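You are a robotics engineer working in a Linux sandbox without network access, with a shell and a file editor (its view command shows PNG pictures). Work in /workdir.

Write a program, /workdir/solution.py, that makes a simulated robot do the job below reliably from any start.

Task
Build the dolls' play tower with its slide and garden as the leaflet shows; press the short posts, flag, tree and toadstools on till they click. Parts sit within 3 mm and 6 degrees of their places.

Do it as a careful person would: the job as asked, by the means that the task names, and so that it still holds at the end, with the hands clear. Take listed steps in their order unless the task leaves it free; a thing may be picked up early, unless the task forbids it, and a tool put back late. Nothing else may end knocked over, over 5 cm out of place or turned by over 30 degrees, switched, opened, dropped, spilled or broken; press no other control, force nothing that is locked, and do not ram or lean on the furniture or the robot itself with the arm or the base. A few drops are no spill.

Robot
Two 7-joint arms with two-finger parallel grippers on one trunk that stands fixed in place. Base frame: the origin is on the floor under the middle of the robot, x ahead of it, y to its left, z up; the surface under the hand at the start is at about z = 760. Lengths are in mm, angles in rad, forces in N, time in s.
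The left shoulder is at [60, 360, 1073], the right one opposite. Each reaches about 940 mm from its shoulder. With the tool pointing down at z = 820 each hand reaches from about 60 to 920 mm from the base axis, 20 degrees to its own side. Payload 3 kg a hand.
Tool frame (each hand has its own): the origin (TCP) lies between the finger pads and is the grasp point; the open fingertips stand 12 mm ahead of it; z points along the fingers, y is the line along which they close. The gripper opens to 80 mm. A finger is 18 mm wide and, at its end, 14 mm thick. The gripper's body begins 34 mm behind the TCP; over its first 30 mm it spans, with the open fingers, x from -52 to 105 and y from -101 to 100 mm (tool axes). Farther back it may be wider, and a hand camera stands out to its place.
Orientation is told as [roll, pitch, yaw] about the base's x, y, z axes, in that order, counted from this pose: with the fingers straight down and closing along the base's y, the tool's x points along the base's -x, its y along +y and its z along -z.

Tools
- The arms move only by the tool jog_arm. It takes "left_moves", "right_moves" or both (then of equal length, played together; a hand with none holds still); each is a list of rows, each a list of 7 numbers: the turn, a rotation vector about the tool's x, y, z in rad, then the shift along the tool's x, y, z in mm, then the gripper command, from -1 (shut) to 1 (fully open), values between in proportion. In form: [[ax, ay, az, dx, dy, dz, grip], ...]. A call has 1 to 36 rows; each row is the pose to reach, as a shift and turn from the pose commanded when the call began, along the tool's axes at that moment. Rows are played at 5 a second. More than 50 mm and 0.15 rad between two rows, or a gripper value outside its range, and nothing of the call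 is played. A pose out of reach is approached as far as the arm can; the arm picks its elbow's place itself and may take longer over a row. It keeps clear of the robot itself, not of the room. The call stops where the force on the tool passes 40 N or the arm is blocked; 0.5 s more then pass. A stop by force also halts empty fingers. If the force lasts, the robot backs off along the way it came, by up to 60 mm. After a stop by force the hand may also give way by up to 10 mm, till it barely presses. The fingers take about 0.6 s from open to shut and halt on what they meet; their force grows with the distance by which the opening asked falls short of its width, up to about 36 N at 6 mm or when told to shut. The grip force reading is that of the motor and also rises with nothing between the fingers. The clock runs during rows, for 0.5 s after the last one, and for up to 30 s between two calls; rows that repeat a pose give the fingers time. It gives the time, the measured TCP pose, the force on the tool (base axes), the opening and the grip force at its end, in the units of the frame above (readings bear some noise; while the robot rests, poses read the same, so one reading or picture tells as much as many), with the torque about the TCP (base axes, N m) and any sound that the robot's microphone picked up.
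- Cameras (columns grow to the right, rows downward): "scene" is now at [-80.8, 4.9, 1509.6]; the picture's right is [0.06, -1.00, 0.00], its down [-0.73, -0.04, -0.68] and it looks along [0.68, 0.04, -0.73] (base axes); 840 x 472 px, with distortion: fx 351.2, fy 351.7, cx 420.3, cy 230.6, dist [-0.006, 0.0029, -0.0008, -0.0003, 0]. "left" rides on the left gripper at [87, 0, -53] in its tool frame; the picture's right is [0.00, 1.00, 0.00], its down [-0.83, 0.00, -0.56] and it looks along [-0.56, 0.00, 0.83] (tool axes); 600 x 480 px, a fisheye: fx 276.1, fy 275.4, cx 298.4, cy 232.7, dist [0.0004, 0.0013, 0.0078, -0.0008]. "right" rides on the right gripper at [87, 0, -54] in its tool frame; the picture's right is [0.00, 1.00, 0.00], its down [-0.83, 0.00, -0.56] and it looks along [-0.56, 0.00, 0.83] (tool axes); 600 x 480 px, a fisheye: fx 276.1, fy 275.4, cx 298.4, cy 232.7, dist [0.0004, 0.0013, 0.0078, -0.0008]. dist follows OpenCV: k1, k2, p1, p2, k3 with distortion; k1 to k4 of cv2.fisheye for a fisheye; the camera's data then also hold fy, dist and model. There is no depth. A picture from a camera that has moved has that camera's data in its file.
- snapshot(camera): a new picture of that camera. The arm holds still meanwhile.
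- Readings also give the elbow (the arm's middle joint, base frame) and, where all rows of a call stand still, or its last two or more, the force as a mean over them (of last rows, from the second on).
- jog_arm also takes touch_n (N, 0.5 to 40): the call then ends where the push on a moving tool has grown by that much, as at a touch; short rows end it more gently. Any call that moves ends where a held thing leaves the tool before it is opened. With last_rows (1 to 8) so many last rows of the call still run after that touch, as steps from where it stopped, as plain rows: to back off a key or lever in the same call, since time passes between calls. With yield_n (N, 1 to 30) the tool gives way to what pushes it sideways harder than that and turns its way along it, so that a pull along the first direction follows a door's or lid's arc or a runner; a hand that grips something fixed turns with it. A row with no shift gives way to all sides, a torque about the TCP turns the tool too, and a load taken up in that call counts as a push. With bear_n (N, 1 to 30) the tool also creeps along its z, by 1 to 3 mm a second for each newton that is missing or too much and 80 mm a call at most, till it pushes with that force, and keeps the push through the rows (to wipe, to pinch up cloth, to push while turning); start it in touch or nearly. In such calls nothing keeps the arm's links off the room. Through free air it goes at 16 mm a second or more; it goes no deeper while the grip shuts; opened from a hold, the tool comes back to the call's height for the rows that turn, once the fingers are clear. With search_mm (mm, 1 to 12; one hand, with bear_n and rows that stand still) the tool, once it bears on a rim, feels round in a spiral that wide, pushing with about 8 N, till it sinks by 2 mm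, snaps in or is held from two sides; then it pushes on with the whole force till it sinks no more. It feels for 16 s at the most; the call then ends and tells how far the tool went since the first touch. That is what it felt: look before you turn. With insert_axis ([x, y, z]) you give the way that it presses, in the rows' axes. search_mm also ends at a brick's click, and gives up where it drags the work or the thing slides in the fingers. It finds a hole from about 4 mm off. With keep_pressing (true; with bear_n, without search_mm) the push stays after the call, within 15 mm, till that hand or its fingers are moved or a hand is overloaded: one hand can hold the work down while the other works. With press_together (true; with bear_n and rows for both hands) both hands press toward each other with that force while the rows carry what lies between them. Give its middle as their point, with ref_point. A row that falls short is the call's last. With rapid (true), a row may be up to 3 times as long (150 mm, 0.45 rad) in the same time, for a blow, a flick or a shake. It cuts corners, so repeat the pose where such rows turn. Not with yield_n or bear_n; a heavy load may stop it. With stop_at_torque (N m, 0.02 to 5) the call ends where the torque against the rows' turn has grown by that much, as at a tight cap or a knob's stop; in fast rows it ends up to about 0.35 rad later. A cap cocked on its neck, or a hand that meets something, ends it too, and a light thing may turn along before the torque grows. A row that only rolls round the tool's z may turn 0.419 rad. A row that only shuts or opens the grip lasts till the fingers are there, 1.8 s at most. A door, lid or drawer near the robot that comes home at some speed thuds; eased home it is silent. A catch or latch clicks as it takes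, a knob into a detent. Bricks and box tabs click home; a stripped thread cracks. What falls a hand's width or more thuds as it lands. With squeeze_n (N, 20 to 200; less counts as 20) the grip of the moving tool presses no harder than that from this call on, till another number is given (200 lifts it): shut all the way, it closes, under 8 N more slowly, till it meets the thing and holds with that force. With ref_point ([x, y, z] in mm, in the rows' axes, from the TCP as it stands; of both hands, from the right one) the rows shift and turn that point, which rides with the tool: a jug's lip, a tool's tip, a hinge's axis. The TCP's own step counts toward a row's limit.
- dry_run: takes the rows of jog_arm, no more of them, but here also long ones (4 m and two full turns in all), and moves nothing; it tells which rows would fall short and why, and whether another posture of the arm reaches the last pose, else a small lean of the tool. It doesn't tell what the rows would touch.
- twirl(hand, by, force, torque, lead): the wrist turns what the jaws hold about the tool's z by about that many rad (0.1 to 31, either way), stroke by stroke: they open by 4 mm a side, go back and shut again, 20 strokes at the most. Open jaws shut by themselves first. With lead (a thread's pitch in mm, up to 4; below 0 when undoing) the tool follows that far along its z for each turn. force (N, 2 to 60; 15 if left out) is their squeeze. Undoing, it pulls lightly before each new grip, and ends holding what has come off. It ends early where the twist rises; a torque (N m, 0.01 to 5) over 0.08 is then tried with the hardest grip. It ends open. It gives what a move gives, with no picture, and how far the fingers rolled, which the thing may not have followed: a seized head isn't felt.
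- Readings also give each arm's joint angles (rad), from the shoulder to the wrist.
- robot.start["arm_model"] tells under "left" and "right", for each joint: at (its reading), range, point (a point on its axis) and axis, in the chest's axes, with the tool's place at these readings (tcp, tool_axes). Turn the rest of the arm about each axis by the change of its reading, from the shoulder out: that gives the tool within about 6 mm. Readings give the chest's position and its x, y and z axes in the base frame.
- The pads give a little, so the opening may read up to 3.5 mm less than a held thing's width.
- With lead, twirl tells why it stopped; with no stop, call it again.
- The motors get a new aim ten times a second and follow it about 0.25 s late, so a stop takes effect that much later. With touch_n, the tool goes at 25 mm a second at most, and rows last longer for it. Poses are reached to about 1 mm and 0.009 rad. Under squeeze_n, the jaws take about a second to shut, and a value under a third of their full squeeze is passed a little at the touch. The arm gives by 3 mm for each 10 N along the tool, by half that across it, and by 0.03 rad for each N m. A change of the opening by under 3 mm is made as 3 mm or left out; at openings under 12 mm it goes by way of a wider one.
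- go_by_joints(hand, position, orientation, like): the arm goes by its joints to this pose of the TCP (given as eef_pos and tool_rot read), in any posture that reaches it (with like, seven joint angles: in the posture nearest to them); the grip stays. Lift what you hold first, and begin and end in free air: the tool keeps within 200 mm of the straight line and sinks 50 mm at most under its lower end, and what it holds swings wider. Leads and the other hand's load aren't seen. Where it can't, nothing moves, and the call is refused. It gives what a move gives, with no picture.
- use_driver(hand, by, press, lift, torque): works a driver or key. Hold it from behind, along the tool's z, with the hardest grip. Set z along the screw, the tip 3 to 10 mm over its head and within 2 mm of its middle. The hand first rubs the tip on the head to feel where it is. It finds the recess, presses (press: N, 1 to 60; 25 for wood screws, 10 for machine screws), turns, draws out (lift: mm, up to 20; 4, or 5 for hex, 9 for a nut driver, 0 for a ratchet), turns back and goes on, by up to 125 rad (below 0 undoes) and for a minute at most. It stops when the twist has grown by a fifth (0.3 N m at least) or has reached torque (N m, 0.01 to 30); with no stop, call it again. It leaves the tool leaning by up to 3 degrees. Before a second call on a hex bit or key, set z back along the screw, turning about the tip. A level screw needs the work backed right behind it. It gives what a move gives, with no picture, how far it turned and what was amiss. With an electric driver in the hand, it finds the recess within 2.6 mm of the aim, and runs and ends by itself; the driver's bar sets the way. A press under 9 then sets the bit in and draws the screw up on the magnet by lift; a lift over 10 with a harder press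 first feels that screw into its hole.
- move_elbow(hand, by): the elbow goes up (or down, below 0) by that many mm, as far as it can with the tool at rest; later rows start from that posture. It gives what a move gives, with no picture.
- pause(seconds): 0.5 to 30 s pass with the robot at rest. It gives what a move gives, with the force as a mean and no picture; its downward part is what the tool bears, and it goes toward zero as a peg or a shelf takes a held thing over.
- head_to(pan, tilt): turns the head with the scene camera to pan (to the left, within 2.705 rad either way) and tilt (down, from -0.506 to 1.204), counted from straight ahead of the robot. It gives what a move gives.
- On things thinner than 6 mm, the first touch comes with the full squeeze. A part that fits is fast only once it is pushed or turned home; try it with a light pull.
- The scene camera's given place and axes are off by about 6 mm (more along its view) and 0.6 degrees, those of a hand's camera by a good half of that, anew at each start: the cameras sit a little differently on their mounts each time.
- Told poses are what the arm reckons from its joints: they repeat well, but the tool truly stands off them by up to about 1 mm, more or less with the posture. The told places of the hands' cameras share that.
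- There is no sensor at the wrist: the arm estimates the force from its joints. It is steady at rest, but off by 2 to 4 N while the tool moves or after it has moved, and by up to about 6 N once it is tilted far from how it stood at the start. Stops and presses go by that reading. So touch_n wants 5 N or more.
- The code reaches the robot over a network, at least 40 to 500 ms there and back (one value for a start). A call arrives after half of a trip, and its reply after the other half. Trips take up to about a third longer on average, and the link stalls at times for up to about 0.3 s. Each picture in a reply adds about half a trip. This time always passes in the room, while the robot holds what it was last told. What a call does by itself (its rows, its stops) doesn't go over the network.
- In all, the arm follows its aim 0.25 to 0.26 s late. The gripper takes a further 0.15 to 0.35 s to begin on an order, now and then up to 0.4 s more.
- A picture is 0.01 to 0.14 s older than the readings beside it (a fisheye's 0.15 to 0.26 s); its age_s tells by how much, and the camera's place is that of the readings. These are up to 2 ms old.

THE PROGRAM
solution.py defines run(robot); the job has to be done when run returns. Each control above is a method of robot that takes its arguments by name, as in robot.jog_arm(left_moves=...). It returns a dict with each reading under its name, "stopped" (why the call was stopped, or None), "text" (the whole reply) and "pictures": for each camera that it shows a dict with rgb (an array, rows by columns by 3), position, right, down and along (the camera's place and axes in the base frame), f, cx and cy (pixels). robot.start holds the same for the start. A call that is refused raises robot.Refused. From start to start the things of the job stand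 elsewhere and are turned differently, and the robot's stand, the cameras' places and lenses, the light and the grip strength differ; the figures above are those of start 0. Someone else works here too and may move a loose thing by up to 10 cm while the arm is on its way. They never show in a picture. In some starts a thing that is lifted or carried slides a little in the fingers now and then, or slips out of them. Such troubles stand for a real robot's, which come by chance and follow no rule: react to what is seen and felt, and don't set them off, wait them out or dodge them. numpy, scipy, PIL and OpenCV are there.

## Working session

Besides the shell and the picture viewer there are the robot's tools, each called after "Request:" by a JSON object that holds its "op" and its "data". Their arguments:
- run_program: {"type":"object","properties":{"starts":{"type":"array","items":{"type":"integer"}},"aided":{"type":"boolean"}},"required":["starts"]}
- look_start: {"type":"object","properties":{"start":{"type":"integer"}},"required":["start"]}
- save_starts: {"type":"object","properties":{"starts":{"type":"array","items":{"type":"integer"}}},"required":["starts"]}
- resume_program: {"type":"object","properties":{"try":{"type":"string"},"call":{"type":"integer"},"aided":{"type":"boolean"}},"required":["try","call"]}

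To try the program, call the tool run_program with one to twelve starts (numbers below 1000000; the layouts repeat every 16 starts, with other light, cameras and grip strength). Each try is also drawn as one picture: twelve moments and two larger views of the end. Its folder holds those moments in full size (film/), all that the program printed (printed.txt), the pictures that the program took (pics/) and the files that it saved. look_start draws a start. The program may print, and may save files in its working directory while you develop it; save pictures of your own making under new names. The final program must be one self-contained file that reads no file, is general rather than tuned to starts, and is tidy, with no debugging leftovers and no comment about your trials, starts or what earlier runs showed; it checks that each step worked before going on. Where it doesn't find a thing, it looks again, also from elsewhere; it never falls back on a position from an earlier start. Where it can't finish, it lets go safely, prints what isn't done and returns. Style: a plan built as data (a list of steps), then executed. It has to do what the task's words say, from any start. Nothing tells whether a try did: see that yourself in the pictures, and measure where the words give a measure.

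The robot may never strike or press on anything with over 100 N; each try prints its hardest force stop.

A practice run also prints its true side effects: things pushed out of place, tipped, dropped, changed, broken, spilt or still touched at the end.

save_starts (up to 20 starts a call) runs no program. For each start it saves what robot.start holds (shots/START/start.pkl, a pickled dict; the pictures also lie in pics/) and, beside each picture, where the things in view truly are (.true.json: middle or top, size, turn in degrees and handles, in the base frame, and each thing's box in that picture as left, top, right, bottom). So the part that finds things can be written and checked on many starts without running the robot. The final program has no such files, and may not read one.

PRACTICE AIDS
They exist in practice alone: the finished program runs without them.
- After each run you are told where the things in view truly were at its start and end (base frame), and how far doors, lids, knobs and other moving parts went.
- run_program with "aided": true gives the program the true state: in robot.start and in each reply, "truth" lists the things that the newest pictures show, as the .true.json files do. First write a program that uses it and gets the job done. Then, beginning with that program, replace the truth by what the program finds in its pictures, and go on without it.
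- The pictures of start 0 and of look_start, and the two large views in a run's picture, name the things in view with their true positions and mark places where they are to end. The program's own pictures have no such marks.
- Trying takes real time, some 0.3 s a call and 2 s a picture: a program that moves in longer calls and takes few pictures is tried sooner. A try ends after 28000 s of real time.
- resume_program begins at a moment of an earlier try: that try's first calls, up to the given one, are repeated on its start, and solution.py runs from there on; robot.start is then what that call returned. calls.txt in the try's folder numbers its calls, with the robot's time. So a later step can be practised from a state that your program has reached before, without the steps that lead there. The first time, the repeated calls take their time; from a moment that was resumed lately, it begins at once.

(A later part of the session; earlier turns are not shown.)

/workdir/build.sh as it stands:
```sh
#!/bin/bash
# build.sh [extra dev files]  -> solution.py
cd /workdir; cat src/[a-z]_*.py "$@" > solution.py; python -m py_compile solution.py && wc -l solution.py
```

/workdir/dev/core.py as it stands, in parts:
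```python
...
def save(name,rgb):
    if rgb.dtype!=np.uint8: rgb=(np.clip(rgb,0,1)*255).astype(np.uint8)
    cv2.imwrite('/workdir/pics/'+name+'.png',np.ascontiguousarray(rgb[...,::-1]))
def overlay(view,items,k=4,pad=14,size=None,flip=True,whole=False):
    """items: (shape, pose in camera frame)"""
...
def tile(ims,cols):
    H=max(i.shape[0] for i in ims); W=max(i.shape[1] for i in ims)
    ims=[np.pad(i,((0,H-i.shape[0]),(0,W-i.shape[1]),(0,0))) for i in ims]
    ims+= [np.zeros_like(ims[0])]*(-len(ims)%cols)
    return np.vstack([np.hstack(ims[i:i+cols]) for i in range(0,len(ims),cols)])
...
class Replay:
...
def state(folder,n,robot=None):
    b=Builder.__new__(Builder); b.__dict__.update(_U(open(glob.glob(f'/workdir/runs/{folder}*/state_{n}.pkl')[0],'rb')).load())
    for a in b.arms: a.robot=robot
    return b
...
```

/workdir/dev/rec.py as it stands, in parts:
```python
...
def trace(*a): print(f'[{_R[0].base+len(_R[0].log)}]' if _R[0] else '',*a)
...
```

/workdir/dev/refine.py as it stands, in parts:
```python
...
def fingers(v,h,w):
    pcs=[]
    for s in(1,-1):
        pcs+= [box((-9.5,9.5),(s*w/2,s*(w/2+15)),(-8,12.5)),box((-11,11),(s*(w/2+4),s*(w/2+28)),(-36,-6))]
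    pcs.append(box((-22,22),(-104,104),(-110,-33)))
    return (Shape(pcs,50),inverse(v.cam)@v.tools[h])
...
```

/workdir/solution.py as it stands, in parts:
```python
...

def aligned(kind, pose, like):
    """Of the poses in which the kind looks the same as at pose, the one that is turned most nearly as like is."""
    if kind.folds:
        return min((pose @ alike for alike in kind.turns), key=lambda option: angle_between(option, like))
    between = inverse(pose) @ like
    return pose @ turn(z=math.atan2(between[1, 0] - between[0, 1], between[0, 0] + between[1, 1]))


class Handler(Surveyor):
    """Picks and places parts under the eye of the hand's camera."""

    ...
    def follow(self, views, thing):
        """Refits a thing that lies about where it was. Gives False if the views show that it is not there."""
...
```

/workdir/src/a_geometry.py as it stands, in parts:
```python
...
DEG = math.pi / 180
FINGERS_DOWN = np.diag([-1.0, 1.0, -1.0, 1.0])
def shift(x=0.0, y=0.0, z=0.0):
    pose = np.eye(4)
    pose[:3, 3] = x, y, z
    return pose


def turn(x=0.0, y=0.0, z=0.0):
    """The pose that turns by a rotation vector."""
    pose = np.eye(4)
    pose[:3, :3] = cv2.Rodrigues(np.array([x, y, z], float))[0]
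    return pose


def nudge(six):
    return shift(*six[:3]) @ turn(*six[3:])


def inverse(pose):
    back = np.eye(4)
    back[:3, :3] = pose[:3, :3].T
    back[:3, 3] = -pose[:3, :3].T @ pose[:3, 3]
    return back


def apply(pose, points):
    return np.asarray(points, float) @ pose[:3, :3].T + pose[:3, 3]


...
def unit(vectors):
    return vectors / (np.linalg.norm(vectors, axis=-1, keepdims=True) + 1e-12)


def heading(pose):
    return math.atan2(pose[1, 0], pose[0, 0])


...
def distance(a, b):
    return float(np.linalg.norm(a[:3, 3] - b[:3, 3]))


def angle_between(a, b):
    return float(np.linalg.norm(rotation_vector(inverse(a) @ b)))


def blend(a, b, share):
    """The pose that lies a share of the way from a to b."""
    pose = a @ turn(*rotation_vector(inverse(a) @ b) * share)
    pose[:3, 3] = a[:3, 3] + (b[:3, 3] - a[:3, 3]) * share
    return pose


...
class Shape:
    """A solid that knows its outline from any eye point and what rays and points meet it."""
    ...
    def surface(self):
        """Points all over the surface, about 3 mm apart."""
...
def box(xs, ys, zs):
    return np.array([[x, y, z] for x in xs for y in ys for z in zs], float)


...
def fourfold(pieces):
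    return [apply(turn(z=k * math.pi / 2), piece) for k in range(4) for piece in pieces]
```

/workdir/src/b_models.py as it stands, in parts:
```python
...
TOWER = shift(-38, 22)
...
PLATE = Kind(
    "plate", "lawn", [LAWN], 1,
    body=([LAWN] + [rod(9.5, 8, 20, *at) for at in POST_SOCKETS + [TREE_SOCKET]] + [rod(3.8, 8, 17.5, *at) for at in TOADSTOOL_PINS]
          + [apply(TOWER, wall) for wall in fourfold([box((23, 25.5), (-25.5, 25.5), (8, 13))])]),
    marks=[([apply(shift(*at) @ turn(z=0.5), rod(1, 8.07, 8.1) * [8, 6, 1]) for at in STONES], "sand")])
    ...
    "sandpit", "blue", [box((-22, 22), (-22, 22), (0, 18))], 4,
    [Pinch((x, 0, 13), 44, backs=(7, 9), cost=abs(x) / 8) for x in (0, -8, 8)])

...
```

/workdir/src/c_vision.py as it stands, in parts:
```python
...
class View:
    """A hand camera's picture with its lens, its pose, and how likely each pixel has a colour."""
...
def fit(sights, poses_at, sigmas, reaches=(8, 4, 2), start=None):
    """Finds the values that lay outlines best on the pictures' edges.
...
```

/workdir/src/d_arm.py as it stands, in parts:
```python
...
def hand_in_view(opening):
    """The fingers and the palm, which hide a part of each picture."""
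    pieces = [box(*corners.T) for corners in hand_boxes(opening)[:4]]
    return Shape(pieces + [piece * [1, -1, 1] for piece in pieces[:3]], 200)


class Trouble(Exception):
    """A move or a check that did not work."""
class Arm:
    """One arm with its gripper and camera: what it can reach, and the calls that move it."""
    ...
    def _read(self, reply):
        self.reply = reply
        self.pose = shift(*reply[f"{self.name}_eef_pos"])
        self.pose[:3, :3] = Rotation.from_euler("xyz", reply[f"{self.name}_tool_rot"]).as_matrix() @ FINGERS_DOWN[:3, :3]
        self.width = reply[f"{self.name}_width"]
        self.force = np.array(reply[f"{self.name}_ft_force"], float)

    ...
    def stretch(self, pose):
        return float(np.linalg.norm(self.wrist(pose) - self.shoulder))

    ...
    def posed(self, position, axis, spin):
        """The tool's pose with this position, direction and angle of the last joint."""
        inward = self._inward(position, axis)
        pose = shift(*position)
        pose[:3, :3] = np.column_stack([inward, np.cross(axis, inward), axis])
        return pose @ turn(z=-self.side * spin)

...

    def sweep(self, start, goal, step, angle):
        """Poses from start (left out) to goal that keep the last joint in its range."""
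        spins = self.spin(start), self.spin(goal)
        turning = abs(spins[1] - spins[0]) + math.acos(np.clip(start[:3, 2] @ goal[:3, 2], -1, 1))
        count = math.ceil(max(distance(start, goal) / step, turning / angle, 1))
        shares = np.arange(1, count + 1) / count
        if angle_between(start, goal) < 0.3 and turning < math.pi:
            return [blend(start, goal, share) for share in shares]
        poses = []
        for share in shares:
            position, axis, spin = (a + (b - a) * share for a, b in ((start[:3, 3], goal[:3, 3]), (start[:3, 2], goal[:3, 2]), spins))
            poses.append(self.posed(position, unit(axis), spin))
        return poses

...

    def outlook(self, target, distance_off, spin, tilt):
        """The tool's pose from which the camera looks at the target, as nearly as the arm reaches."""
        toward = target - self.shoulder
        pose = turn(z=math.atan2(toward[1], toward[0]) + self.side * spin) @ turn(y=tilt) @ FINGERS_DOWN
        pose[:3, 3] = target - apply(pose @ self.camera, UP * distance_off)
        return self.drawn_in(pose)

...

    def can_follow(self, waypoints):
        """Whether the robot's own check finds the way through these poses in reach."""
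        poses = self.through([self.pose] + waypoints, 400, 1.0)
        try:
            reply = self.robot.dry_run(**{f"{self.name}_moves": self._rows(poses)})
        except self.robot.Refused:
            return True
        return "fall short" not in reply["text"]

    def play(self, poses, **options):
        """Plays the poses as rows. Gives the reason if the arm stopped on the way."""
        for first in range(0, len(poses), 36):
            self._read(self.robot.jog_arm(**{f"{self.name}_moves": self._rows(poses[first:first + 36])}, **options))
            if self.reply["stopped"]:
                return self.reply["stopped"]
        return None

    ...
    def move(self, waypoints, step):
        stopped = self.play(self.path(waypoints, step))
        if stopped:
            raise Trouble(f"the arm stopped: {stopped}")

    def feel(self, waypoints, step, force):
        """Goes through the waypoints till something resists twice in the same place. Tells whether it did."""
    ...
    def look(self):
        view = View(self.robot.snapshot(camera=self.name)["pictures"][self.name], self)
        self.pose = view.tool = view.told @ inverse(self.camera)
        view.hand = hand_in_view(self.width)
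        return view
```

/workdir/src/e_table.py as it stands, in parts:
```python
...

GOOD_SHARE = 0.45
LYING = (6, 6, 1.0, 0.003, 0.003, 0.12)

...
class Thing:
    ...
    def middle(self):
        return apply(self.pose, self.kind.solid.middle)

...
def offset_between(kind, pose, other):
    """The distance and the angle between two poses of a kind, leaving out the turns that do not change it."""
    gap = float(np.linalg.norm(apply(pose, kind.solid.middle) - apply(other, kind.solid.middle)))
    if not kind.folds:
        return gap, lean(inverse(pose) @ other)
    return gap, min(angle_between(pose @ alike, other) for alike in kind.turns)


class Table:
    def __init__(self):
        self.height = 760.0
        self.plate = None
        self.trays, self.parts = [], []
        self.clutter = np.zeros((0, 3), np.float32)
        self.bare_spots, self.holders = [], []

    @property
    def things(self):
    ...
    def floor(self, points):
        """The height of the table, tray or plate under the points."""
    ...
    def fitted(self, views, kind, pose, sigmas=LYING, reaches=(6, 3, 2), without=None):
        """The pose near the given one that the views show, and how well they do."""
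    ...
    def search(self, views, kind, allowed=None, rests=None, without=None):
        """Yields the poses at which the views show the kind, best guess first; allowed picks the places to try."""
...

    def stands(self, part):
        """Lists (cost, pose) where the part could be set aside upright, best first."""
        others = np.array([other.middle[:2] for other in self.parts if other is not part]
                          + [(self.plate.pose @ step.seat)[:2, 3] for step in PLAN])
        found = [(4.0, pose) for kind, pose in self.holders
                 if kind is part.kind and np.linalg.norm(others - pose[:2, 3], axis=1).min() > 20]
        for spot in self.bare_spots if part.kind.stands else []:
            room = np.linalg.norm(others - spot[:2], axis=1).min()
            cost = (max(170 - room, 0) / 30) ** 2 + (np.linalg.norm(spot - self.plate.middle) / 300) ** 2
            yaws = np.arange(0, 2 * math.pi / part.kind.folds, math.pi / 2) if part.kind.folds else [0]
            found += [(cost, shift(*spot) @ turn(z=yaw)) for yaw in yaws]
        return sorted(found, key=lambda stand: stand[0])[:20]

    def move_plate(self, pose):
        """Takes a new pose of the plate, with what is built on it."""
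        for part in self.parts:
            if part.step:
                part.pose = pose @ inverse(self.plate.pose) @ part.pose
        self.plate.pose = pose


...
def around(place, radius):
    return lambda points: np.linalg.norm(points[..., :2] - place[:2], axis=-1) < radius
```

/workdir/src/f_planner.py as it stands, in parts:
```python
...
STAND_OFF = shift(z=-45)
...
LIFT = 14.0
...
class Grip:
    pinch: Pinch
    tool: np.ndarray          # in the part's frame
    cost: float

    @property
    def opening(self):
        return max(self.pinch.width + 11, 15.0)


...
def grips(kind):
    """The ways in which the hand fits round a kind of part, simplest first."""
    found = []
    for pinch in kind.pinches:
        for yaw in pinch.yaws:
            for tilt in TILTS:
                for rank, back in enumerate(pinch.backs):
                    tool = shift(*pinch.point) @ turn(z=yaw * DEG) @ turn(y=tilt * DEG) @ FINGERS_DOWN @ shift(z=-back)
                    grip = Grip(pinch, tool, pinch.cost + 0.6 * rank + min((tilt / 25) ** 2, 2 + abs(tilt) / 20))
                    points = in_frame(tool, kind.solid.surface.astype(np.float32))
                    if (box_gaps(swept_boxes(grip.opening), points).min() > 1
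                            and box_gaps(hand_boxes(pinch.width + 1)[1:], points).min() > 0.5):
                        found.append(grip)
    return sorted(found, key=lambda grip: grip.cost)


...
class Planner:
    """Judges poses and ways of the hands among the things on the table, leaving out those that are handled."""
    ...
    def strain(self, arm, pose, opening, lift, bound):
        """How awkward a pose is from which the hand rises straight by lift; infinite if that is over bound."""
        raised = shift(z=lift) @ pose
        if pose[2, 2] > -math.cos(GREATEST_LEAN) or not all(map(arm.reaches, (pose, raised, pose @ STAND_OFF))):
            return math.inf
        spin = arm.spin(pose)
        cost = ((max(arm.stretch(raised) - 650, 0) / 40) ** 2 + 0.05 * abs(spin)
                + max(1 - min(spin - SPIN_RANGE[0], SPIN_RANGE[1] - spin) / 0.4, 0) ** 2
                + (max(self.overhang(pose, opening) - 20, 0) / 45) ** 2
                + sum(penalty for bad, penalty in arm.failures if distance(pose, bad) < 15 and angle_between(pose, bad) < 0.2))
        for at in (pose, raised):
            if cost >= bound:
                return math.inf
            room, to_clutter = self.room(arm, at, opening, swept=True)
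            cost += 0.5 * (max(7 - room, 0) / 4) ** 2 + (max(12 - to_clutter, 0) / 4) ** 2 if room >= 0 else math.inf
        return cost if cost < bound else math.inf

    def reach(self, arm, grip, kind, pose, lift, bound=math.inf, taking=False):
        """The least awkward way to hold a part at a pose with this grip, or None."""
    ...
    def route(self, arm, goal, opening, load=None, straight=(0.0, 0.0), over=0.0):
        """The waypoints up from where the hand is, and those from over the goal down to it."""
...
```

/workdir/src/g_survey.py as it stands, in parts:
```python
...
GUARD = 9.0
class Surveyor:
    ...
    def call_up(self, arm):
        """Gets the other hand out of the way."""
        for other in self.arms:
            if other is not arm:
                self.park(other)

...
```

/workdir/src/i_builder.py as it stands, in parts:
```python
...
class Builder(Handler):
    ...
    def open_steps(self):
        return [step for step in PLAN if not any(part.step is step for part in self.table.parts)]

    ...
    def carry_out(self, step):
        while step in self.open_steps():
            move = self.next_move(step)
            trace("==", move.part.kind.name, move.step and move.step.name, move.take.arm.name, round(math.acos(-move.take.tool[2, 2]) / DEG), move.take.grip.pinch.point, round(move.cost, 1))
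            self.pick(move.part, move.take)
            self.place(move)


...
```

```bash
cd /workdir && python - <<'EOF'
p='src/b_models.py'; s=open(p).read()
s=s.replace("backs=(7, 9), cost=abs(x) / 8)","backs=(7, 9, 10.5), cost=abs(x) / 8)")
open(p,'w').write(s)
p='src/f_planner.py'; s=open(p).read()
s=s.replace("""    tool: np.ndarray          # in the part's frame
    cost: float
""","""    frame: np.ndarray         # at the pinch, with y from pad to pad, in the part's frame
    tool: np.ndarray          # in the part's frame
    cost: float
""")
s=s.replace("""                    tool = shift(*pinch.point) @ turn(z=yaw * DEG) @ turn(y=tilt * DEG) @ FINGERS_DOWN @ shift(z=-back)
                    grip = Grip(pinch, tool, pinch""","""                    frame = shift(*pinch.point) @ turn(z=yaw * DEG)
                    tool = frame @ turn(y=tilt * DEG) @ FINGERS_DOWN @ shift(z=-back)
                    grip = Grip(pinch, frame, tool, pinch""")
s=s.replace("""        cost = ((max(arm.stretch(raised) - 650, 0) / 40) ** 2 + 0.05 * abs(spin)""","""        cost = ((max(abs(arm.stretch(raised) - 490) - 160, 0) / 40) ** 2 + 0.05 * abs(spin)""")
open(p,'w').write(s)
EOF
cat > src/h_hands.py <<'EOF'
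# ---------------------------------------------------------------------------
# Taking a part and setting it down
# ---------------------------------------------------------------------------

# How far a part may be expected to sit from its pose in the fingers: as it was taken, and after it has slid.
AS_TAKEN = (1.5, 0.7, 0.5, 0.01, 0.03, 0.03)
SLID = (6, 0.7, 6, 0.02, 0.25, 0.05)
CLICK_FORCE = 29.0


@dataclass
class Hold:
    """A part between the fingers."""
    arm: Arm
    part: Thing
    grip: Grip
    inside: np.ndarray        # the part's pose in the tool's frame

    @property
    def pose(self):
        return self.arm.pose @ self.inside

    @property
    def load(self):
        return apply(self.inside, self.part.kind.solid.surface[::3])

    def tool_for(self, seat, height):
        """The tool's pose at which the part stands at a height over a seat."""
        return shift(z=height) @ aligned(self.part.kind, seat, self.pose) @ inverse(self.inside)


class Handler(Surveyor):
    """Picks and places parts under the eye of the hand's camera."""

    hold = None

    def lower(self, arm, waypoints, step=20.0):
        """Moves near things, stopping at a touch."""
        if arm.feel(waypoints, step, GUARD):
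            raise Trouble("the hand met something")

    def pick(self, part, take):
        table, arm, grip = self.table, take.arm, take.grip
        part.pose = take.part
        relative = inverse(part.pose) @ take.tool
        self.call_up(arm)
        arm.opening = grip.opening
        up, down = Planner(table).route(arm, take.tool @ STAND_OFF, grip.opening, over=70)
        arm.move(up + down[:1], 38)
        views = [arm.look()]
        table.review(views[-1], table.things)
        self.lower(arm, down[1:-1] + [part.pose @ relative @ STAND_OFF])
        views.append(arm.look())
        table.review(views[-1], [part])
        pose, result = table.fitted(views, part.kind, part.pose, (3, 3, 0.6, 0.003, 0.003, 0.1), (4, 2), part)
        trace("part", result.values.round(3), round(result.share, 2), round(result.matched))
        part.pose = aligned(part.kind, pose, take.part)
        tool = part.pose @ relative
        self.lower(arm, [tool @ shift(z=-36), tool], 8)
        arm.grip(0)
        if abs(arm.width + 0.5 - grip.pinch.width) > 3:
            raise Trouble(f"the fingers shut to {arm.width:.1f} mm")
        x, _, z = apply(inverse(arm.pose) @ part.pose, grip.pinch.point) - apply(inverse(grip.tool), grip.pinch.point)
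        self.hold = Hold(arm, part, grip, shift(x, 0, z) @ inverse(grip.tool))

    def inspect_hold(self, view):
        """Measures how the part sits between the fingers."""
        hold, kind = self.hold, self.hold.part.kind
        to_camera = inverse(view.pose) @ view.tool
        sights = [(view, shape, colour, [(view.hand, to_camera)]) for shape, colour in kind.looks]

        def inside(values):
            return hold.inside @ hold.grip.frame @ nudge(values) @ inverse(hold.grip.frame)

        firm, slid = (fit(sights, lambda values: [to_camera @ inside(values)] * len(sights), sigmas, reaches)
                      for sigmas, reaches in ((AS_TAKEN, (6, 3, 2)), (SLID, (24, 12, 6, 3, 2))))
        trace("hold", *[f"{r.values[:3].round(1)} {(r.values[3:] / DEG).round(1)} {r.share:.2f} {r.matched:.0f}" for r in (firm, slid)])
        result = firm if firm.matched > 0.85 * slid.matched else slid
        if result.share < GOOD_SHARE:
            raise Trouble("the part is not seen between the fingers")
        hold.inside = inside(result.values)
        hold.part.pose = hold.pose

    def find_seat(self, views, move):
        """Where the part has to go, as the plate and the parts that take it show in the views."""
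        table, step = self.table, move.step
        if not step:
            return move.put.part
        table.review(views[-1], [table.plate])
        pose, result = table.fitted(views, PLATE, table.plate.pose, (3, 3, 0.6, 0.004, 0.004, 0.03), (3, 2))
        trace("plate", result.values.round(3), round(result.share, 2), round(result.matched))
        table.move_plate(pose)
        seat = table.plate.pose @ step.seat
        sights, poses = [], []
        for host in table.parts:
            if host.step and host.kind is step.host:
                nominal = aligned(host.kind, table.plate.pose @ host.step.seat, host.pose)
                found = table.sights(views, host.kind, nominal, host)
                sights += found
                poses += [inverse(seat) @ nominal] * len(found)
        if not sights:
            return seat

        def poses_at(values):
            return [inverse(sight[0].pose) @ seat @ nudge(values) @ pose for sight, pose in zip(sights, poses)]

        result = fit(sights, poses_at, (1.5, 1.5, 0.3, 0.002, 0.002, 0.02), (6, 3, 2))
        trace("host", result.values.round(3), round(result.share, 2), round(result.matched))
        return seat @ nudge(result.values)

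    def place(self, move):
        hold, table, step = self.hold, self.table, move.step
        arm, part = hold.arm, hold.part
        travel = step.travel if step else part.kind.raised
        up, down = Planner(table, part).route(arm, move.put.tool, hold.grip.pinch.width, hold.load, (LIFT, travel + LIFT), 35)
        self.lower(arm, up[:1], 8)
        arm.move(up[1:] + down[:1], 30)
        views, seat = [], move.put.part
        for height in (None, travel + LIFT, travel + 4) if step else (None, travel + LIFT):
            if height:
                self.lower(arm, [hold.tool_for(seat, height)], 12)
            views = views[-1:] + [arm.look()]
            self.inspect_hold(views[-1])
            seat = self.find_seat(views, move)
            trace("off", (hold.pose[:3, 3] - seat[:3, 3]).round(2), round(offset_between(part.kind, seat, hold.pose)[1] / DEG, 1))
        stopped = arm.feel([hold.tool_for(seat, travel + 1.5), hold.tool_for(seat, -5)], 1.5, 6)
        trace("touch", stopped, (hold.pose[:3, 3] - seat[:3, 3]).round(2), arm.force, arm.reply["text"].split("head pan")[1][22:])
        if step and step.clicks:
            arm.play([arm.pose] * 12, bear_n=CLICK_FORCE, insert_axis=[float(v) for v in -arm.pose[2, :3]])
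            trace("press", (hold.pose[:3, 3] - seat[:3, 3]).round(2), arm.force, arm.reply["text"].split("head pan")[1][22:])
        part.pose, part.step = aligned(part.kind, seat, hold.pose), step
        arm.grip(hold.grip.opening)
        self.hold = None
        self.lower(arm, [arm.pose @ STAND_OFF])
        view = arm.look()
        table.review(view, [table.plate])
        pose, result = table.fitted([view], part.kind, part.pose, (0.7, 0.7, 5, 0.02, 0.02, 0.05), (16, 8, 4, 2), part)
        trace("placed", result.values.round(3), round(result.share, 2), round(result.matched))


EOF
python - <<'EOF'
p='/workdir/src/e_table.py'; s=open(p).read()
s=s.replace('''class Table:
''','''def aligned(kind, pose, like):
    """Of the poses in which the kind looks the same as at pose, the one that is turned most nearly as like is."""
    if kind.folds:
        return min((pose @ alike for alike in kind.turns), key=lambda option: angle_between(option, like))
    between = inverse(pose) @ like
    return pose @ turn(z=math.atan2(between[1, 0] - between[0, 1], between[0, 0] + between[1, 1]))


class Table:
''')
s=s.replace('''    def stands(self, part):''','''    def follow(self, view, thing):
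        """Brings a thing's pose up to date from a view. Tells whether it is not where it was."""
        kind, away = thing.kind, np.linalg.norm(thing.middle - view.pose[:3, 3])
        if away > 400:
            return False
        pose, result = self.fitted([view], kind, thing.pose, reaches=(8, 4, 2), without=thing)
        if result.sought < 50:
            return False
        if result.share < SURE_SHARE:
            trace("unsure", kind.name, round(result.share, 2), round(result.sought), round(away))
            rest = shift(*-thing.pose[:2, 3], -self.floor(thing.middle[None])[0]) @ thing.pose
            for other, better in islice(self.search([view], kind, around(thing.middle, 130), [rest], thing), 1):
                if better.share > result.share + 0.15:
                    pose, result = other, better
        if result.share < GOOD_SHARE:
            thing.lost = result.share < 0.2
            return thing.lost
        gap, angle = offset_between(kind, thing.pose, pose)
        moved = gap > 6 or angle > 0.15
        if moved or away < 1.3 * thing.seen_from:
            thing.seen_from = away
            if thing is self.plate:
                self.move_plate(pose)
            thing.pose = aligned(kind, pose, thing.pose)
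        return moved

    def review(self, view, things):
        """Follows those of the things that are loose, and raises Trouble if one of them has been moved."""
        moved = [thing.kind.name for thing in things if not (thing.step or thing.lost) and self.follow(view, thing)]
        if moved:
            raise Trouble(f"not where it was: {', '.join(moved)}")

    def stands(self, part):''')
s=s.replace("GOOD_SHARE = 0.45\n","# The shares of an outline that have to lie on edges for a fit to count, and to be beyond doubt.\nGOOD_SHARE, SURE_SHARE = 0.45, 0.65\n")
open(p,'w').write(s)
EOF
./build.sh dev/rec.py
```

```text
1683 solution.py
```

Request:
{"op": "run_program", "data": {"starts": [0]}}

```text
start 0: the program ran to its end; ended at 324 s after 125 calls; force stops 0; side effects: none; picture: runs/011_start0/film.png
truly, at the start (base frame, mm): tower lawn plate middle [542.0, 108.0, 770.0], turned -3.0 degrees; toy sandpit middle [704.0, -189.0, 773.0], turned -91.0 degrees; tall post middle [550.0, 404.0, 808.0], turned -90.0 degrees; tall post middle [550.0, 360.0, 808.0], turned -90.0 degrees; tall post middle [550.0, 316.0, 808.0], turned -90.0 degrees; tall post middle [550.0, 272.0, 808.0], turned -90.0 degrees; tower deck middle [638.0, 368.0, 776.0], turned -90.0 degrees; slide chute middle [796.0, -147.0, 804.0], turned -91.0 degrees; toy ladder middle [707.0, -99.0, 804.0], turned 89.0 degrees; toy railing middle [638.0, 274.0, 787.0], turned 0.0 degrees; toy railing middle [776.0, 274.0, 787.0], turned 0.0 degrees; tower roof middle [776.0, 366.0, 794.0], turned -90.0 degrees; short post middle [505.0, 404.0, 804.0], turned -90.0 degrees; short post middle [505.0, 360.0, 804.0], turned -90.0 degrees; short post middle [505.0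, 316.0, 804.0], turned -90.0 degrees; short post middle [505.0, 272.0, 804.0], turned -90.0 degrees
truly, at the end (base frame, mm): tower lawn plate middle [545.0, 105.0, 770.0], turned -3.0 degrees; toy sandpit middle [508.0, 130.0, 777.0], turned 178.0 degrees; tall post middle [550.0, 404.0, 808.0], turned -90.0 degrees; tall post middle [550.0, 360.0, 808.0], turned -90.0 degrees; tall post middle [550.0, 316.0, 808.0], turned -90.0 degrees; tall post middle [550.0, 272.0, 808.0], turned -90.0 degrees; tower deck middle [638.0, 368.0, 776.0], turned -90.0 degrees; slide chute middle [796.0, -147.0, 804.0], turned -91.0 degrees; toy ladder middle [306.0, -31.0, 800.0], turned 90.0 degrees; toy railing middle [638.0, 274.0, 787.0], turned 0.0 degrees; toy railing middle [776.0, 274.0, 787.0], turned 0.0 degrees; tower roof middle [776.0, 366.0, 794.0], turned -90.0 degrees; short post middle [505.0, 404.0, 804.0], turned -90.0 degrees; short post middle [505.0, 360.0, 804.0], turned -90.0 degrees; short post middle [470.0, 171.0, 809.0], turned -64.0 degrees; short post middle [466.0, 92.0, 809.0], turned -153.0 degrees
t 2 right 24 (0, 0, 50) 1.1
[108] part [ 0.25  0.13 -0.04  0.    0.    0.01] 0.74 311
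[113] hold [0.7 0.8 0. ] [-0.3 -0.6 -0. ] 0.70 224 [ 1.1  0.8 -0.8] [-0.2 -2.  -0.1] 0.75 242
[113] plate [-0.05 -0.01  0.08 -0.   -0.   -0.  ] 0.89 625
[113] off [-1.53  3.81 58.85] 0.4
[115] hold [ 0.3  0.1 -0. ] [ 0.1 -0.3  0. ] 0.80 280 [ 0.6  0.1 -0.8] [ 0.  -1.4  0. ] 0.83 275
[115] plate [ 0.37 -0.18 -0.08  0.   -0.    0.  ] 0.81 1093
[115] off [-0.25  0.4  24.95] 0.4
[117] hold [-0.1  0.  -0.1] [0.  0.1 0. ] 0.77 274 [ 0.6  0.  -0.6] [ 0. -0.  0.] 0.74 261
[117] plate [-0.11  0.02 -0.06 -0.    0.    0.  ] 0.76 923
[117] off [ 0.74 -0.24 15.07] 0.2
[118] touched 13.1 [-1.3  0.1  0.3]
[119] touched 0.1 [-1.2  0.1  0.6]
[119] touch True [-0.64 -0.46  2.1 ] [-1.2  0.1  0.6] 
stopped in row 5 (right hand): the force on the tool changed by as much as was asked; the commanded pose now lies on the row's line, as far along as the tool got
[120] press [0.26 0.44 0.75] [-6.6 -7.8 28.6] 
heard: snap
[123] placed [-0.06  0.08  0.37  0.    0.   -0.  ] 0.69 237
[123] state short post 3
[123] == short post short post 3 left 8 (0, 0, 50) 1.6
[125] REFUSED jog_arm row 1 steps farther than a row can; nothing moved
Traceback (most recent call last):
  File "solution.py", line 1679, in run
    _run(r)
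    ~~~~^^^
  File "solution.py", line 1631, in run
    builder.carry_out(step)
    ~~~~~~~~~~~~~~~~~^^^^^^
  File "solution.py", line 1666, in _saving
    trace('state',step.name); return _carry(self,step,*a)
                                     ~~~~~~^^^^^^^^^^^^^^
  File "solution.py", line 1623, in carry_out
    self.pick(move.part, move.take)
    ~~~~~~~~~^^^^^^^^^^^^^^^^^^^^^^
  File "solution.py", line 1473, in pick
    arm.move(up + down[:1], 38)
    ~~~~~~~~^^^^^^^^^^^^^^^^^^^
  File "solution.py", line 823, in move
    stopped = self.play(self.path(waypoints, step))
  File "solution.py", line 809, in play
    self._read(self.robot.jog_arm(**{f"{self.name}_moves": self._rows(poses[first:first + 36])}, **options))
               ~~~~~~~~~~~~~~~~~~^^^^^^^^^^^^^^^^^^^^^^^^^^^^^^^^^^^^^^^^^^^^^^^^^^^^^^^^^^^^^^^^^^^^^^^^^^
  File "solution.py", line 1642, in call
    try: rep=f(**kw)
             ~^^^^^^
Refused: row 1 steps farther than a row can; nothing moved

calls 125 real s 358 cpu s 31
```

```bash
cd /workdir && sed -n 1,75p runs/011_start0/printed.txt | cut -c1-170 | grep -v "^stopped in"; python - <<'EOF'
import pickle,numpy as np
s,l=pickle.load(open('runs/011_start0/rec.pkl','rb'))
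for n,k,r in l[-2:]:
    print(n,{a:np.round(b[:2],2).tolist() if isinstance(b,list) else b for a,b in k.items()},r if isinstance(r,tuple) else [r[x] for x in r if 'eef' in x or 'tool_rot' in x])
print([k for k in l[119][2]])
EOF
```

```text
left camera: off by [1.9 2.  1.5] mm, 92% of the plate's outline fits
right camera: off by [ 2.3 -2.4 -1.6] mm, 90% of the plate's outline fits
[46] state sandpit
[46] == ladder None right 0 (-2, 0, 58) 1.2
[48] unsure toadstool 0.64 79 325
[48] unsure toadstool 0.64 83 311
[50] part [ 0.07  0.21 -0.21 -0.   -0.    0.  ] 0.84 632
[55] hold [-0.1  1.1  1. ] [-0.2 -1.1 -0.5] 0.67 445 [-0.3  1.1  1.2] [-0.2 -1.2 -0.4] 0.66 445
[55] off [  0.44   1.5  129.36] 1.2
[57] hold [-0.2  0.   0.2] [-0.  -0.   0.3] 0.64 431 [-0.3  0.   0.3] [-0.  -0.   0.3] 0.64 427
[57] off [ 0.18  0.23 14.17] 0.4
[58] touched 13.2 [-2.5 -0.4  1.3]
[59] touched 2.0 [-1.5 -1.1 -0.6]
[60] touched 1.3 [-1.8 -0.1  0.2]
[61] touched 0.5 [-0.6 -1.1  0. ]
[61] touch True [-0.05  0.08  1.25] [-0.6 -1.1  0. ] 
[64] placed [ 1.01 -0.51 -1.23 -0.01 -0.   -0.01] 0.87 427
[64] == sandpit sandpit right 0 (0, 0, 13) 3.0
[66] unsure crown 0.59 142 290
[68] part [-0.08  0.04 -0.11  0.   -0.    0.  ] 0.83 452
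[73] hold [2.6 1.  0.4] [ 0.1  2.5 -0.6] 0.77 250 [2.3 0.9 0.6] [ 0.1  2.9 -0.6] 0.77 247
[73] plate [-0.03  0.   -0.15 -0.   -0.    0.  ] 0.96 1112
[73] off [  1.96  -0.06 135.74] 2.5
[75] hold [ 0.1  0.1 -0.1] [0.1 0.2 0.2] 0.72 241 [ 0.1  0.2 -0.1] [0.2 0.2 0.3] 0.72 243
[75] plate [ 0.46  0.05 -0.21  0.   -0.   -0.  ] 0.88 1870
[75] off [ 0.48  0.15 18.02] 0.6
[77] hold [-0.1  0.1  0.1] [0.1 0.  0. ] 0.76 257 [-0.4  0.2  0.4] [0.4 0.4 0.5] 0.75 252
[77] plate [-0.02  0.03 -0.08  0.    0.    0.  ] 0.88 1628
[77] off [-0.12  0.22  8.73] 0.6
[78] touched 5.2 [-1.   0.8  1.7]
[79] touched 1.3 [-0.8 -0.1  1.7]
[80] touched 0.3 [-1.  -0.8  1.5]
[80] touch True [-0.12 -0.25  3.99] [-1.  -0.8  1.5] 
[83] placed [ 0.04  0.12 -0.4  -0.    0.    0.01] 0.49 160
[83] state short post 1
[83] == short post short post 1 left 8 (0, 0, 50) 0.1
[88] part [ 0.06  0.05 -0.03  0.   -0.   -0.  ] 0.79 281
[93] hold [0.5 1.  0. ] [-0.9 -1.2 -0.1] 0.81 243 [-0.1  1.  -1.4] [-1.  -3.6 -0.3] 0.92 293
[93] plate [-0.91 -1.26 -1.75 -0.    0.   -0.01] 0.92 804
[93] off [ 3.98 -2.12 61.95] 4.3
[95] hold [0.1 0.  0. ] [-0.   0.1 -0. ] 0.95 305 [ 0.5  0.  -0.3] [-0.   0.3 -0. ] 0.93 299
[95] plate [-0.11  0.07 -0.41 -0.   -0.   -0.  ] 0.93 1540
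[95] off [ 0.03  1.05 25.58] 0.6
[97] hold [ 0.1  0.  -0.1] [ 0.   0.2 -0. ] 0.93 298 [ 1.1  0.  -0.7] [-0.   0.9 -0. ] 0.92 296
[97] plate [ 0.05  0.08 -0.19 -0.   -0.    0.  ] 0.87 1316
[97] off [ 0.43 -0.21 16.06] 0.2
[98] touched 13.6 [-0.5 -0.4  2.1]
[99] touched 0.1 [0.3 1.  2.8]
[99] touch True [-0.34  0.26  2.56] [0.3 1.  2.8] 
[100] press [ 0.33 -0.49  1.17] [-6.7  7.3 28.6] 
heard: snap
[103] placed [-0.26 -0.28  2.13 -0.   -0.01  0.  ] 0.83 242
[103] state short post 2
[103] == short post short post 2 right 24 (0, 0, 50) 1.1
[108] part [ 0.25  0.13 -0.04  0.    0.    0.01] 0.74 311
[113] hold [0.7 0.8 0. ] [-0.3 -0.6 -0. ] 0.70 224 [ 1.1  0.8 -0.8] [-0.2 -2.  -0.1] 0.75 242
[113] plate [-0.05 -0.01  0.08 -0.   -0.   -0.  ] 0.89 625
[113] off [-1.53  3.81 58.85] 0.4
[115] hold [ 0.3  0.1 -0. ] [ 0.1 -0.3  0. ] 0.80 280 [ 0.6  0.1 -0.8] [ 0.  -1.4  0. ] 0.83 275
[115] plate [ 0.37 -0.18 -0.08  0.   -0.    0.  ] 0.81 1093
[115] off [-0.25  0.4  24.95] 0.4
[117] hold [-0.1  0.  -0.1] [0.  0.1 0. ] 0.77 274 [ 0.6  0.  -0.6] [ 0. -0.  0.] 0.74 261
[117] plate [-0.11  0.02 -0.06 -0.    0.    0.  ] 0.76 923
[117] off [ 0.74 -0.24 15.07] 0.2
[118] touched 13.1 [-1.3  0.1  0.3]
[119] touched 0.1 [-1.2  0.1  0.6]
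[119] touch True [-0.64 -0.46  2.1 ] [-1.2  0.1  0.6] 
[120] press [0.26 0.44 0.75] [-6.6 -7.8 28.6] 
heard: snap
[123] placed [-0.06  0.08  0.37  0.    0.   -0.  ] 0.69 237
[123] state short post 3
jog_arm {'right_moves': [[0.0, 0.0, 0.0, 0.0, -0.0, -34.21, -0.34], [0.0, 0.0, 0.0, -0.0, 0.0, -68.41, -0.34]]} [[380.2, 521.0, 1100.4], [0.0, -0.003, 0.468], [382.9, -520.7, 1102.0], [-0.005, 0.004, -0.455]]
jog_arm {'left_moves': [[0.02, -0.01, 0.17, -3.15, -27.86, 0.01, -0.34], [0.03, -0.03, 0.34, -6.3, -55.73, 0.02, -0.34]]} ('refused', 'row 1 steps farther than a row can; nothing moved')
['stopped', 'text', 'clock', 'left_eef_pos', 'left_tool_rot', 'left_ft_force', 'left_mean force', 'left_wrist_torque', 'left_width', 'left_grip_force', 'left_joint angles', 'left_elbow', 'right_eef_pos', 'right_tool_rot', 'right_ft_force', 'right_mean force', 'right_wrist_torque', 'right_width', 'right_grip_force', 'right_joint angles', 'right_elbow', "right joints allow a turn about the tool's z of", 'chest position', 'chest axes', 'head pan, tilt', 'heard', 'pictures']
```

```bash
cd /workdir && awk 'NR>=46{printf "%s:%.1f%s ", $1, $2-p, ($4=="snapshot"?"s":"")} {p=$2}' runs/011_start0/calls.txt; echo; ls -l --time-style=full-iso runs/011_start0/state_* | awk '{print $7,$9}'; cd dev; cat > t13.py <<'EOF'
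from core import *
b=state('011',46); T=b.table
s,l=pickle.load(open('/workdir/runs/011_start0/rec.pkl','rb'))
A={a.name:a for a in b.arms}
P0=T.plate.pose
for i,(n,k,r) in enumerate(l):
    if i<46 or isinstance(r,tuple): continue
    if n=='jog_arm':
        a=A['left' if 'left_moves' in k else 'right']; a._read(r)
        if 96<i<102 or 116<i<122 or 76<i<82: print(i+1,a.pose[:3,3],a.force,r.get(a.name+'_mean force'),r[a.name+'_wrist_torque'],r.get('heard'))
    else:
        a=A[k['camera']]; p=r['pictures'][a.name]; p={**p,'rgb':cv2.imdecode(p['rgb'],1)}
        v=View(p,a); v.tool=v.told@inverse(a.camera); v.hand=hand_in_view(a.width)
        pose,res=T.fitted([v],PLATE,P0,(6,6,2,.01,.01,.05),(12,6,3,2))
        if res.matched>400: print(i+1,a.name,'plate',pose[:3,3],(res.values[3:]/DEG),round(res.share,2))
EOF
python t13.py
```

```text
46:0.2s 47:26.5 48:0.2s 49:6.3 50:0.3s 51:3.3 52:2.0 53:2.0 54:4.9 55:0.3s 56:5.9 57:0.3s 58:3.5 59:1.8 60:1.6 61:1.4 62:1.4 63:2.9 64:0.3s 65:6.2 66:0.2s 67:6.3 68:0.2s 69:3.3 70:2.1 71:1.9 72:6.3 73:0.2s 74:6.1 75:0.2s 76:1.7 77:0.2s 78:2.6 79:1.6 80:1.7 81:1.6 82:2.9 83:0.3s 84:7.5 85:2.8 86:0.2s 87:11.1 88:0.2s 89:3.4 90:1.5 91:1.8 92:3.3 93:0.2s 94:2.8 95:0.3s 96:1.8 97:0.2s 98:3.5 99:1.5 100:3.1 101:2.2 102:3.0 103:0.2s 104:6.1 105:5.3 106:0.3s 107:12.1 108:0.2s 109:3.3 110:1.6 111:1.7 112:3.1 113:0.2s 114:2.7 115:0.2s 116:1.8 117:0.2s 118:3.6 119:1.6 120:3.1 121:2.1 122:3.0 123:0.2s 124:7.0 
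19:52:37.860757451 runs/011_start0/state_103.pkl
19:53:37.288657439 runs/011_start0/state_123.pkl
19:49:40.904530129 runs/011_start0/state_46.pkl
19:51:41.427700681 runs/011_start0/state_83.pkl
48 right plate [544.99 109.43 760.38] [-0.02 -0.03  0.09] 0.9
55 right plate [545.43 107.21 760.61] [-0.06 -0.12 -0.02] 0.99
64 right plate [545.27 107.5  761.21] [ 0.04 -0.09  0.04] 0.92
66 right plate [544.41 110.45 759.28] [ 0.07 -0.02  0.07] 0.92
73 right plate [543.13 107.6  760.14] [-0.55 -0.09  0.1 ] 0.94
75 right plate [542.48 107.65 760.9 ] [ 0.23 -0.09  0.12] 0.81
77 right plate [542.53 107.6  761.11] [ 0.19 -0.08  0.13] 0.83
78 [506.6 131.9 795.9] [-1.   0.8  1.7] None [-0.18, -0.08, 0.21] None
79 [506.8 130.7 796.3] [-0.8 -0.1  1.7] None [-0.01, 0.22, 0.15] None
80 [506.9 130.4 796.3] [-1.  -0.8  1.5] None [0.01, 0.1, 0.22] None
81 [506.8 130.4 796.2] [-1.1 -1.3  1.2] [-1.07, -1.22, 1.31] [0.0, 0.08, 0.22] None
82 [506.9 127.4 841.5] [ 0.  -0.8  0.3] [-0.05, -0.8, 0.31] [0.06, 0.16, 0.01] None
83 right plate [542.56 106.83 760.76] [ 0.32 -0.11  0.3 ] 0.78
86 left plate [538.45 106.65 759.06] [ 0.02  0.23 -0.11] 0.86
88 left plate [538.32 106.04 758.54] [ 0.12  0.09 -0.05] 0.91
93 left plate [541.96 105.47 758.23] [-0.2  -0.09 -0.15] 0.84
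95 left plate [541.4  105.77 758.44] [-0.28 -0.06 -0.16] 0.81
97 left plate [541.72 105.65 758.37] [-0.16 -0.06 -0.09] 0.75
98 [461.2  93.2 824.6] [-0.5 -0.4  2.1] None [-0.1, -0.01, 0.1] None
99 [461.3  93.1 824.6] [0.3 1.  2.8] None [-0.21, 0.08, 0.07] None
100 [461.6  92.6 823.2] [-6.7  7.3 28.6] [-6.68, 7.1, 26.5] [-0.37, 0.03, 0.01] snap
101 [462.1  92.6 823. ] [2.1 0.5 0.6] [1.92, 0.33, 1.15] [-0.16, 0.21, -0.09] None
102 [457.8  94.9 857.1] [-0.5 -1.   0. ] [-0.34, -1.29, -0.32] [-0.01, -0.12, -0.02] None
103 left plate [544.68 103.69 758.24] [-0.09  0.01  0.17] 0.79
106 right plate [546.37 103.6  758.8 ] [ 0.27 -0.38  0.63] 0.94
113 right plate [545.43 104.73 760.19] [-0.12 -0.1   0.46] 0.78
115 right plate [544.89 104.87 760.42] [-0.08 -0.    0.41] 0.62
117 right plate [545.06 104.89 760.7 ] [-0.07  0.01  0.39] 0.59
118 [469.2 168.7 824.8] [-1.3  0.1  0.3] None [0.15, 0.06, -0.01] None
119 [469.3 168.7 824.8] [-1.2  0.1  0.6] None [0.17, 0.05, -0.05] None
120 [469.6 168.9 823.4] [-6.6 -7.8 28.6] [-6.34, -7.61, 25.44] [0.15, -0.08, -0.08] snap
121 [469.8 169.2 823.4] [-1.9 -0.5 -1. ] [-2.14, -1.22, -0.68] [0.16, 0.03, 0.04] None
122 [460.1 154.4 849.6] [-2.3 -1.3 -1.9] [-2.32, -1.45, -1.72] [0.26, -0.09, -0.2] None
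123 right plate [545.85 105.5  760.33] [0.08 0.   0.57] 0.65
```

```bash
cd /workdir/dev && cat >> core.py <<'EOF'
def replay(folder,n,stop,show=None):
    """runs the builder on recorded replies from state n up to call stop; gives builder and the views with snapshots of hold/table"""
    R=Replay(folder); base=0
    if R.start.get('clock',1)>0.5: base=min(int(f.split('state_')[1][:-4]) for f in glob.glob(f'/workdir/runs/{folder}*/state_*.pkl'))
    R.n=n-base; R.stop=stop-base; b=state(folder,n,R); seen={}; _l=Arm.look; _p=Arm.play; last=[None]
    def note():
        if last[0]:
            k,v=last[0]; seen[k]=(v,[(t.kind,t.pose.copy()) for t in b.table.things]); last[0]=None
    def look(self):
        note(); v=_l(self); last[0]=(R.n+base,v); return v
    def play(self,*a,**k):
        note(); return _p(self,*a,**k)
    Arm.look=look; Arm.play=play
    try:
        for st in b.open_steps(): b.carry_out(st)
    except R.End: pass
    except Trouble as e: print('Trouble',e)
    finally: note(); Arm.look=_l; Arm.play=_p
    return b,seen
def shown(seen,k,names,size=(420,420),also=(),pad=25):
    v,things=seen[k]; cam=inverse(v.pose)
    c=[(np.linalg.norm(p[:3,3]-v.tool[:3,3]),kd,p) for kd,p in things if kd.name in names]
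    _,kd,p=min(c,key=lambda x:x[0])
    return overlay(v,[(kd.looks[0][0],cam@p)]+[(sh,cam@things[-1][1]) for sh in also],size=size,pad=pad)
EOF
cat > t14.py <<'EOF'
from core import *
trace=lambda *a:None
import core; core.trace=trace
b,seen=replay('011',46,104)
FR=Shape([apply(TOWER, wall) for wall in fourfold([box((23, 25.5), (-25.5, 25.5), (8, 13))])])
save('v',tile([shown(seen,68,['sandpit']),shown(seen,73,['sandpit']),shown(seen,75,['sandpit'],also=[FR]),shown(seen,77,['sandpit'],also=[FR]),shown(seen,83,['sandpit'],also=[FR]),shown(seen,97,['short post'])],3))
EOF
python t14.py
```

```text
(no output)
```

View /workdir/pics/v.png

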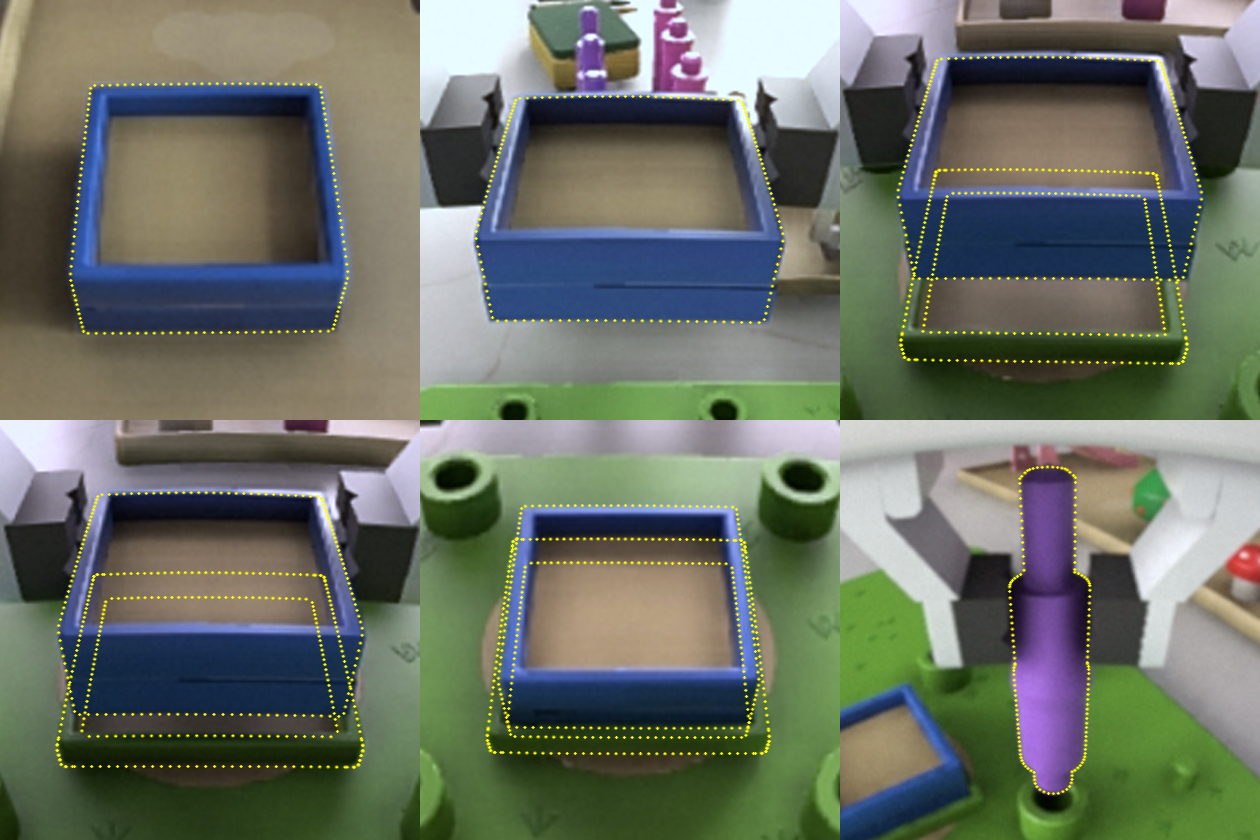

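```bash
cd /workdir && python - <<'EOF'
p='src/d_arm.py'; s=open(p).read()
old=s[s.index("    def sweep("):s.index("    def outlook")]
new='''    def between(self, start, goal, share):
        """The pose a share of the way from start to goal that keeps the last joint in its range."""
        spins = self.spin(start), self.spin(goal)
        if angle_between(start, goal) < 0.3 and abs(spins[1] - spins[0]) < math.pi:
            return blend(start, goal, share)
        position, axis, spin = (a + (b - a) * share for a, b in ((start[:3, 3], goal[:3, 3]), (start[:3, 2], goal[:3, 2]), spins))
        return self.posed(position, unit(axis), spin)

    def through(self, waypoints, step, angle=0.14):
        """Poses through the waypoints, with the first of them, no farther apart than step and angle."""
        poses = waypoints[:1]
        for start, goal in zip(waypoints, waypoints[1:]):
            count, leg = math.ceil(max(distance(start, goal) / step, 1)), None
            while not leg or max(map(angle_between, leg, leg[1:])) > angle:
                leg = [self.between(start, goal, share) for share in np.linspace(0, 1, count + 1)]
                count += 1 + count // 8
            if distance(start, goal) > 0.01 or angle_between(start, goal) > 1e-4:
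                poses += leg[1:]
        return poses

'''
s=s.replace(old,new)
s=s.replace('''    def can_follow(self, waypoints):
        """Whether the robot's own check finds the way through these poses in reach."""
''','''    def can_follow(self, waypoints):
        """Whether the robot's own check finds the way through these poses in reach."""
        self.refresh()
''') if 0 else s
open(p,'w').write(s)
EOF
cat > dev/x1.py <<'EOF'
_play=Arm.play
def _obs(b,arm,tag):
    v=arm.look(); T=b.table
    pose,res=T.fitted([v],PLATE,T.plate.pose,(6,6,.5,.004,.004,.05),(12,6,3,2))
    trace(tag,'tool',arm.pose[:3,3],'F',arm.force,'plate',pose[:3,3],round(heading(pose)/DEG,2),arm.reply.get('heard'))
    if b.hold: b.inspect_hold(v)
_place=Handler.place
def place(self,move):
    def play(arm,poses,**o):
        if 'bear_n' not in o: return _play(arm,poses,**o)
        _obs(self,arm,'before')
        for f in (10,17,24,29):
            r=_play(arm,[arm.pose]*6,**{**o,'bear_n':f,'keep_pressing':True}); _obs(self,arm,f'bear {f}')
        arm._read(arm.robot.pause(seconds=1)); _obs(self,arm,'pause')
        _play(arm,[arm.pose]*2); _obs(self,arm,'still rows')
        return r
    Arm.play=play
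    _place(self,move); _obs(self,move.take.arm,'end')
Handler.place=place
EOF
echo '{"until":"short post 2","state":"/workdir/runs/011_start0/state_83.pkl"}' > dev/cfg.json; ./build.sh dev/x1.py dev/rec.py
```

```text
1700 solution.py
```

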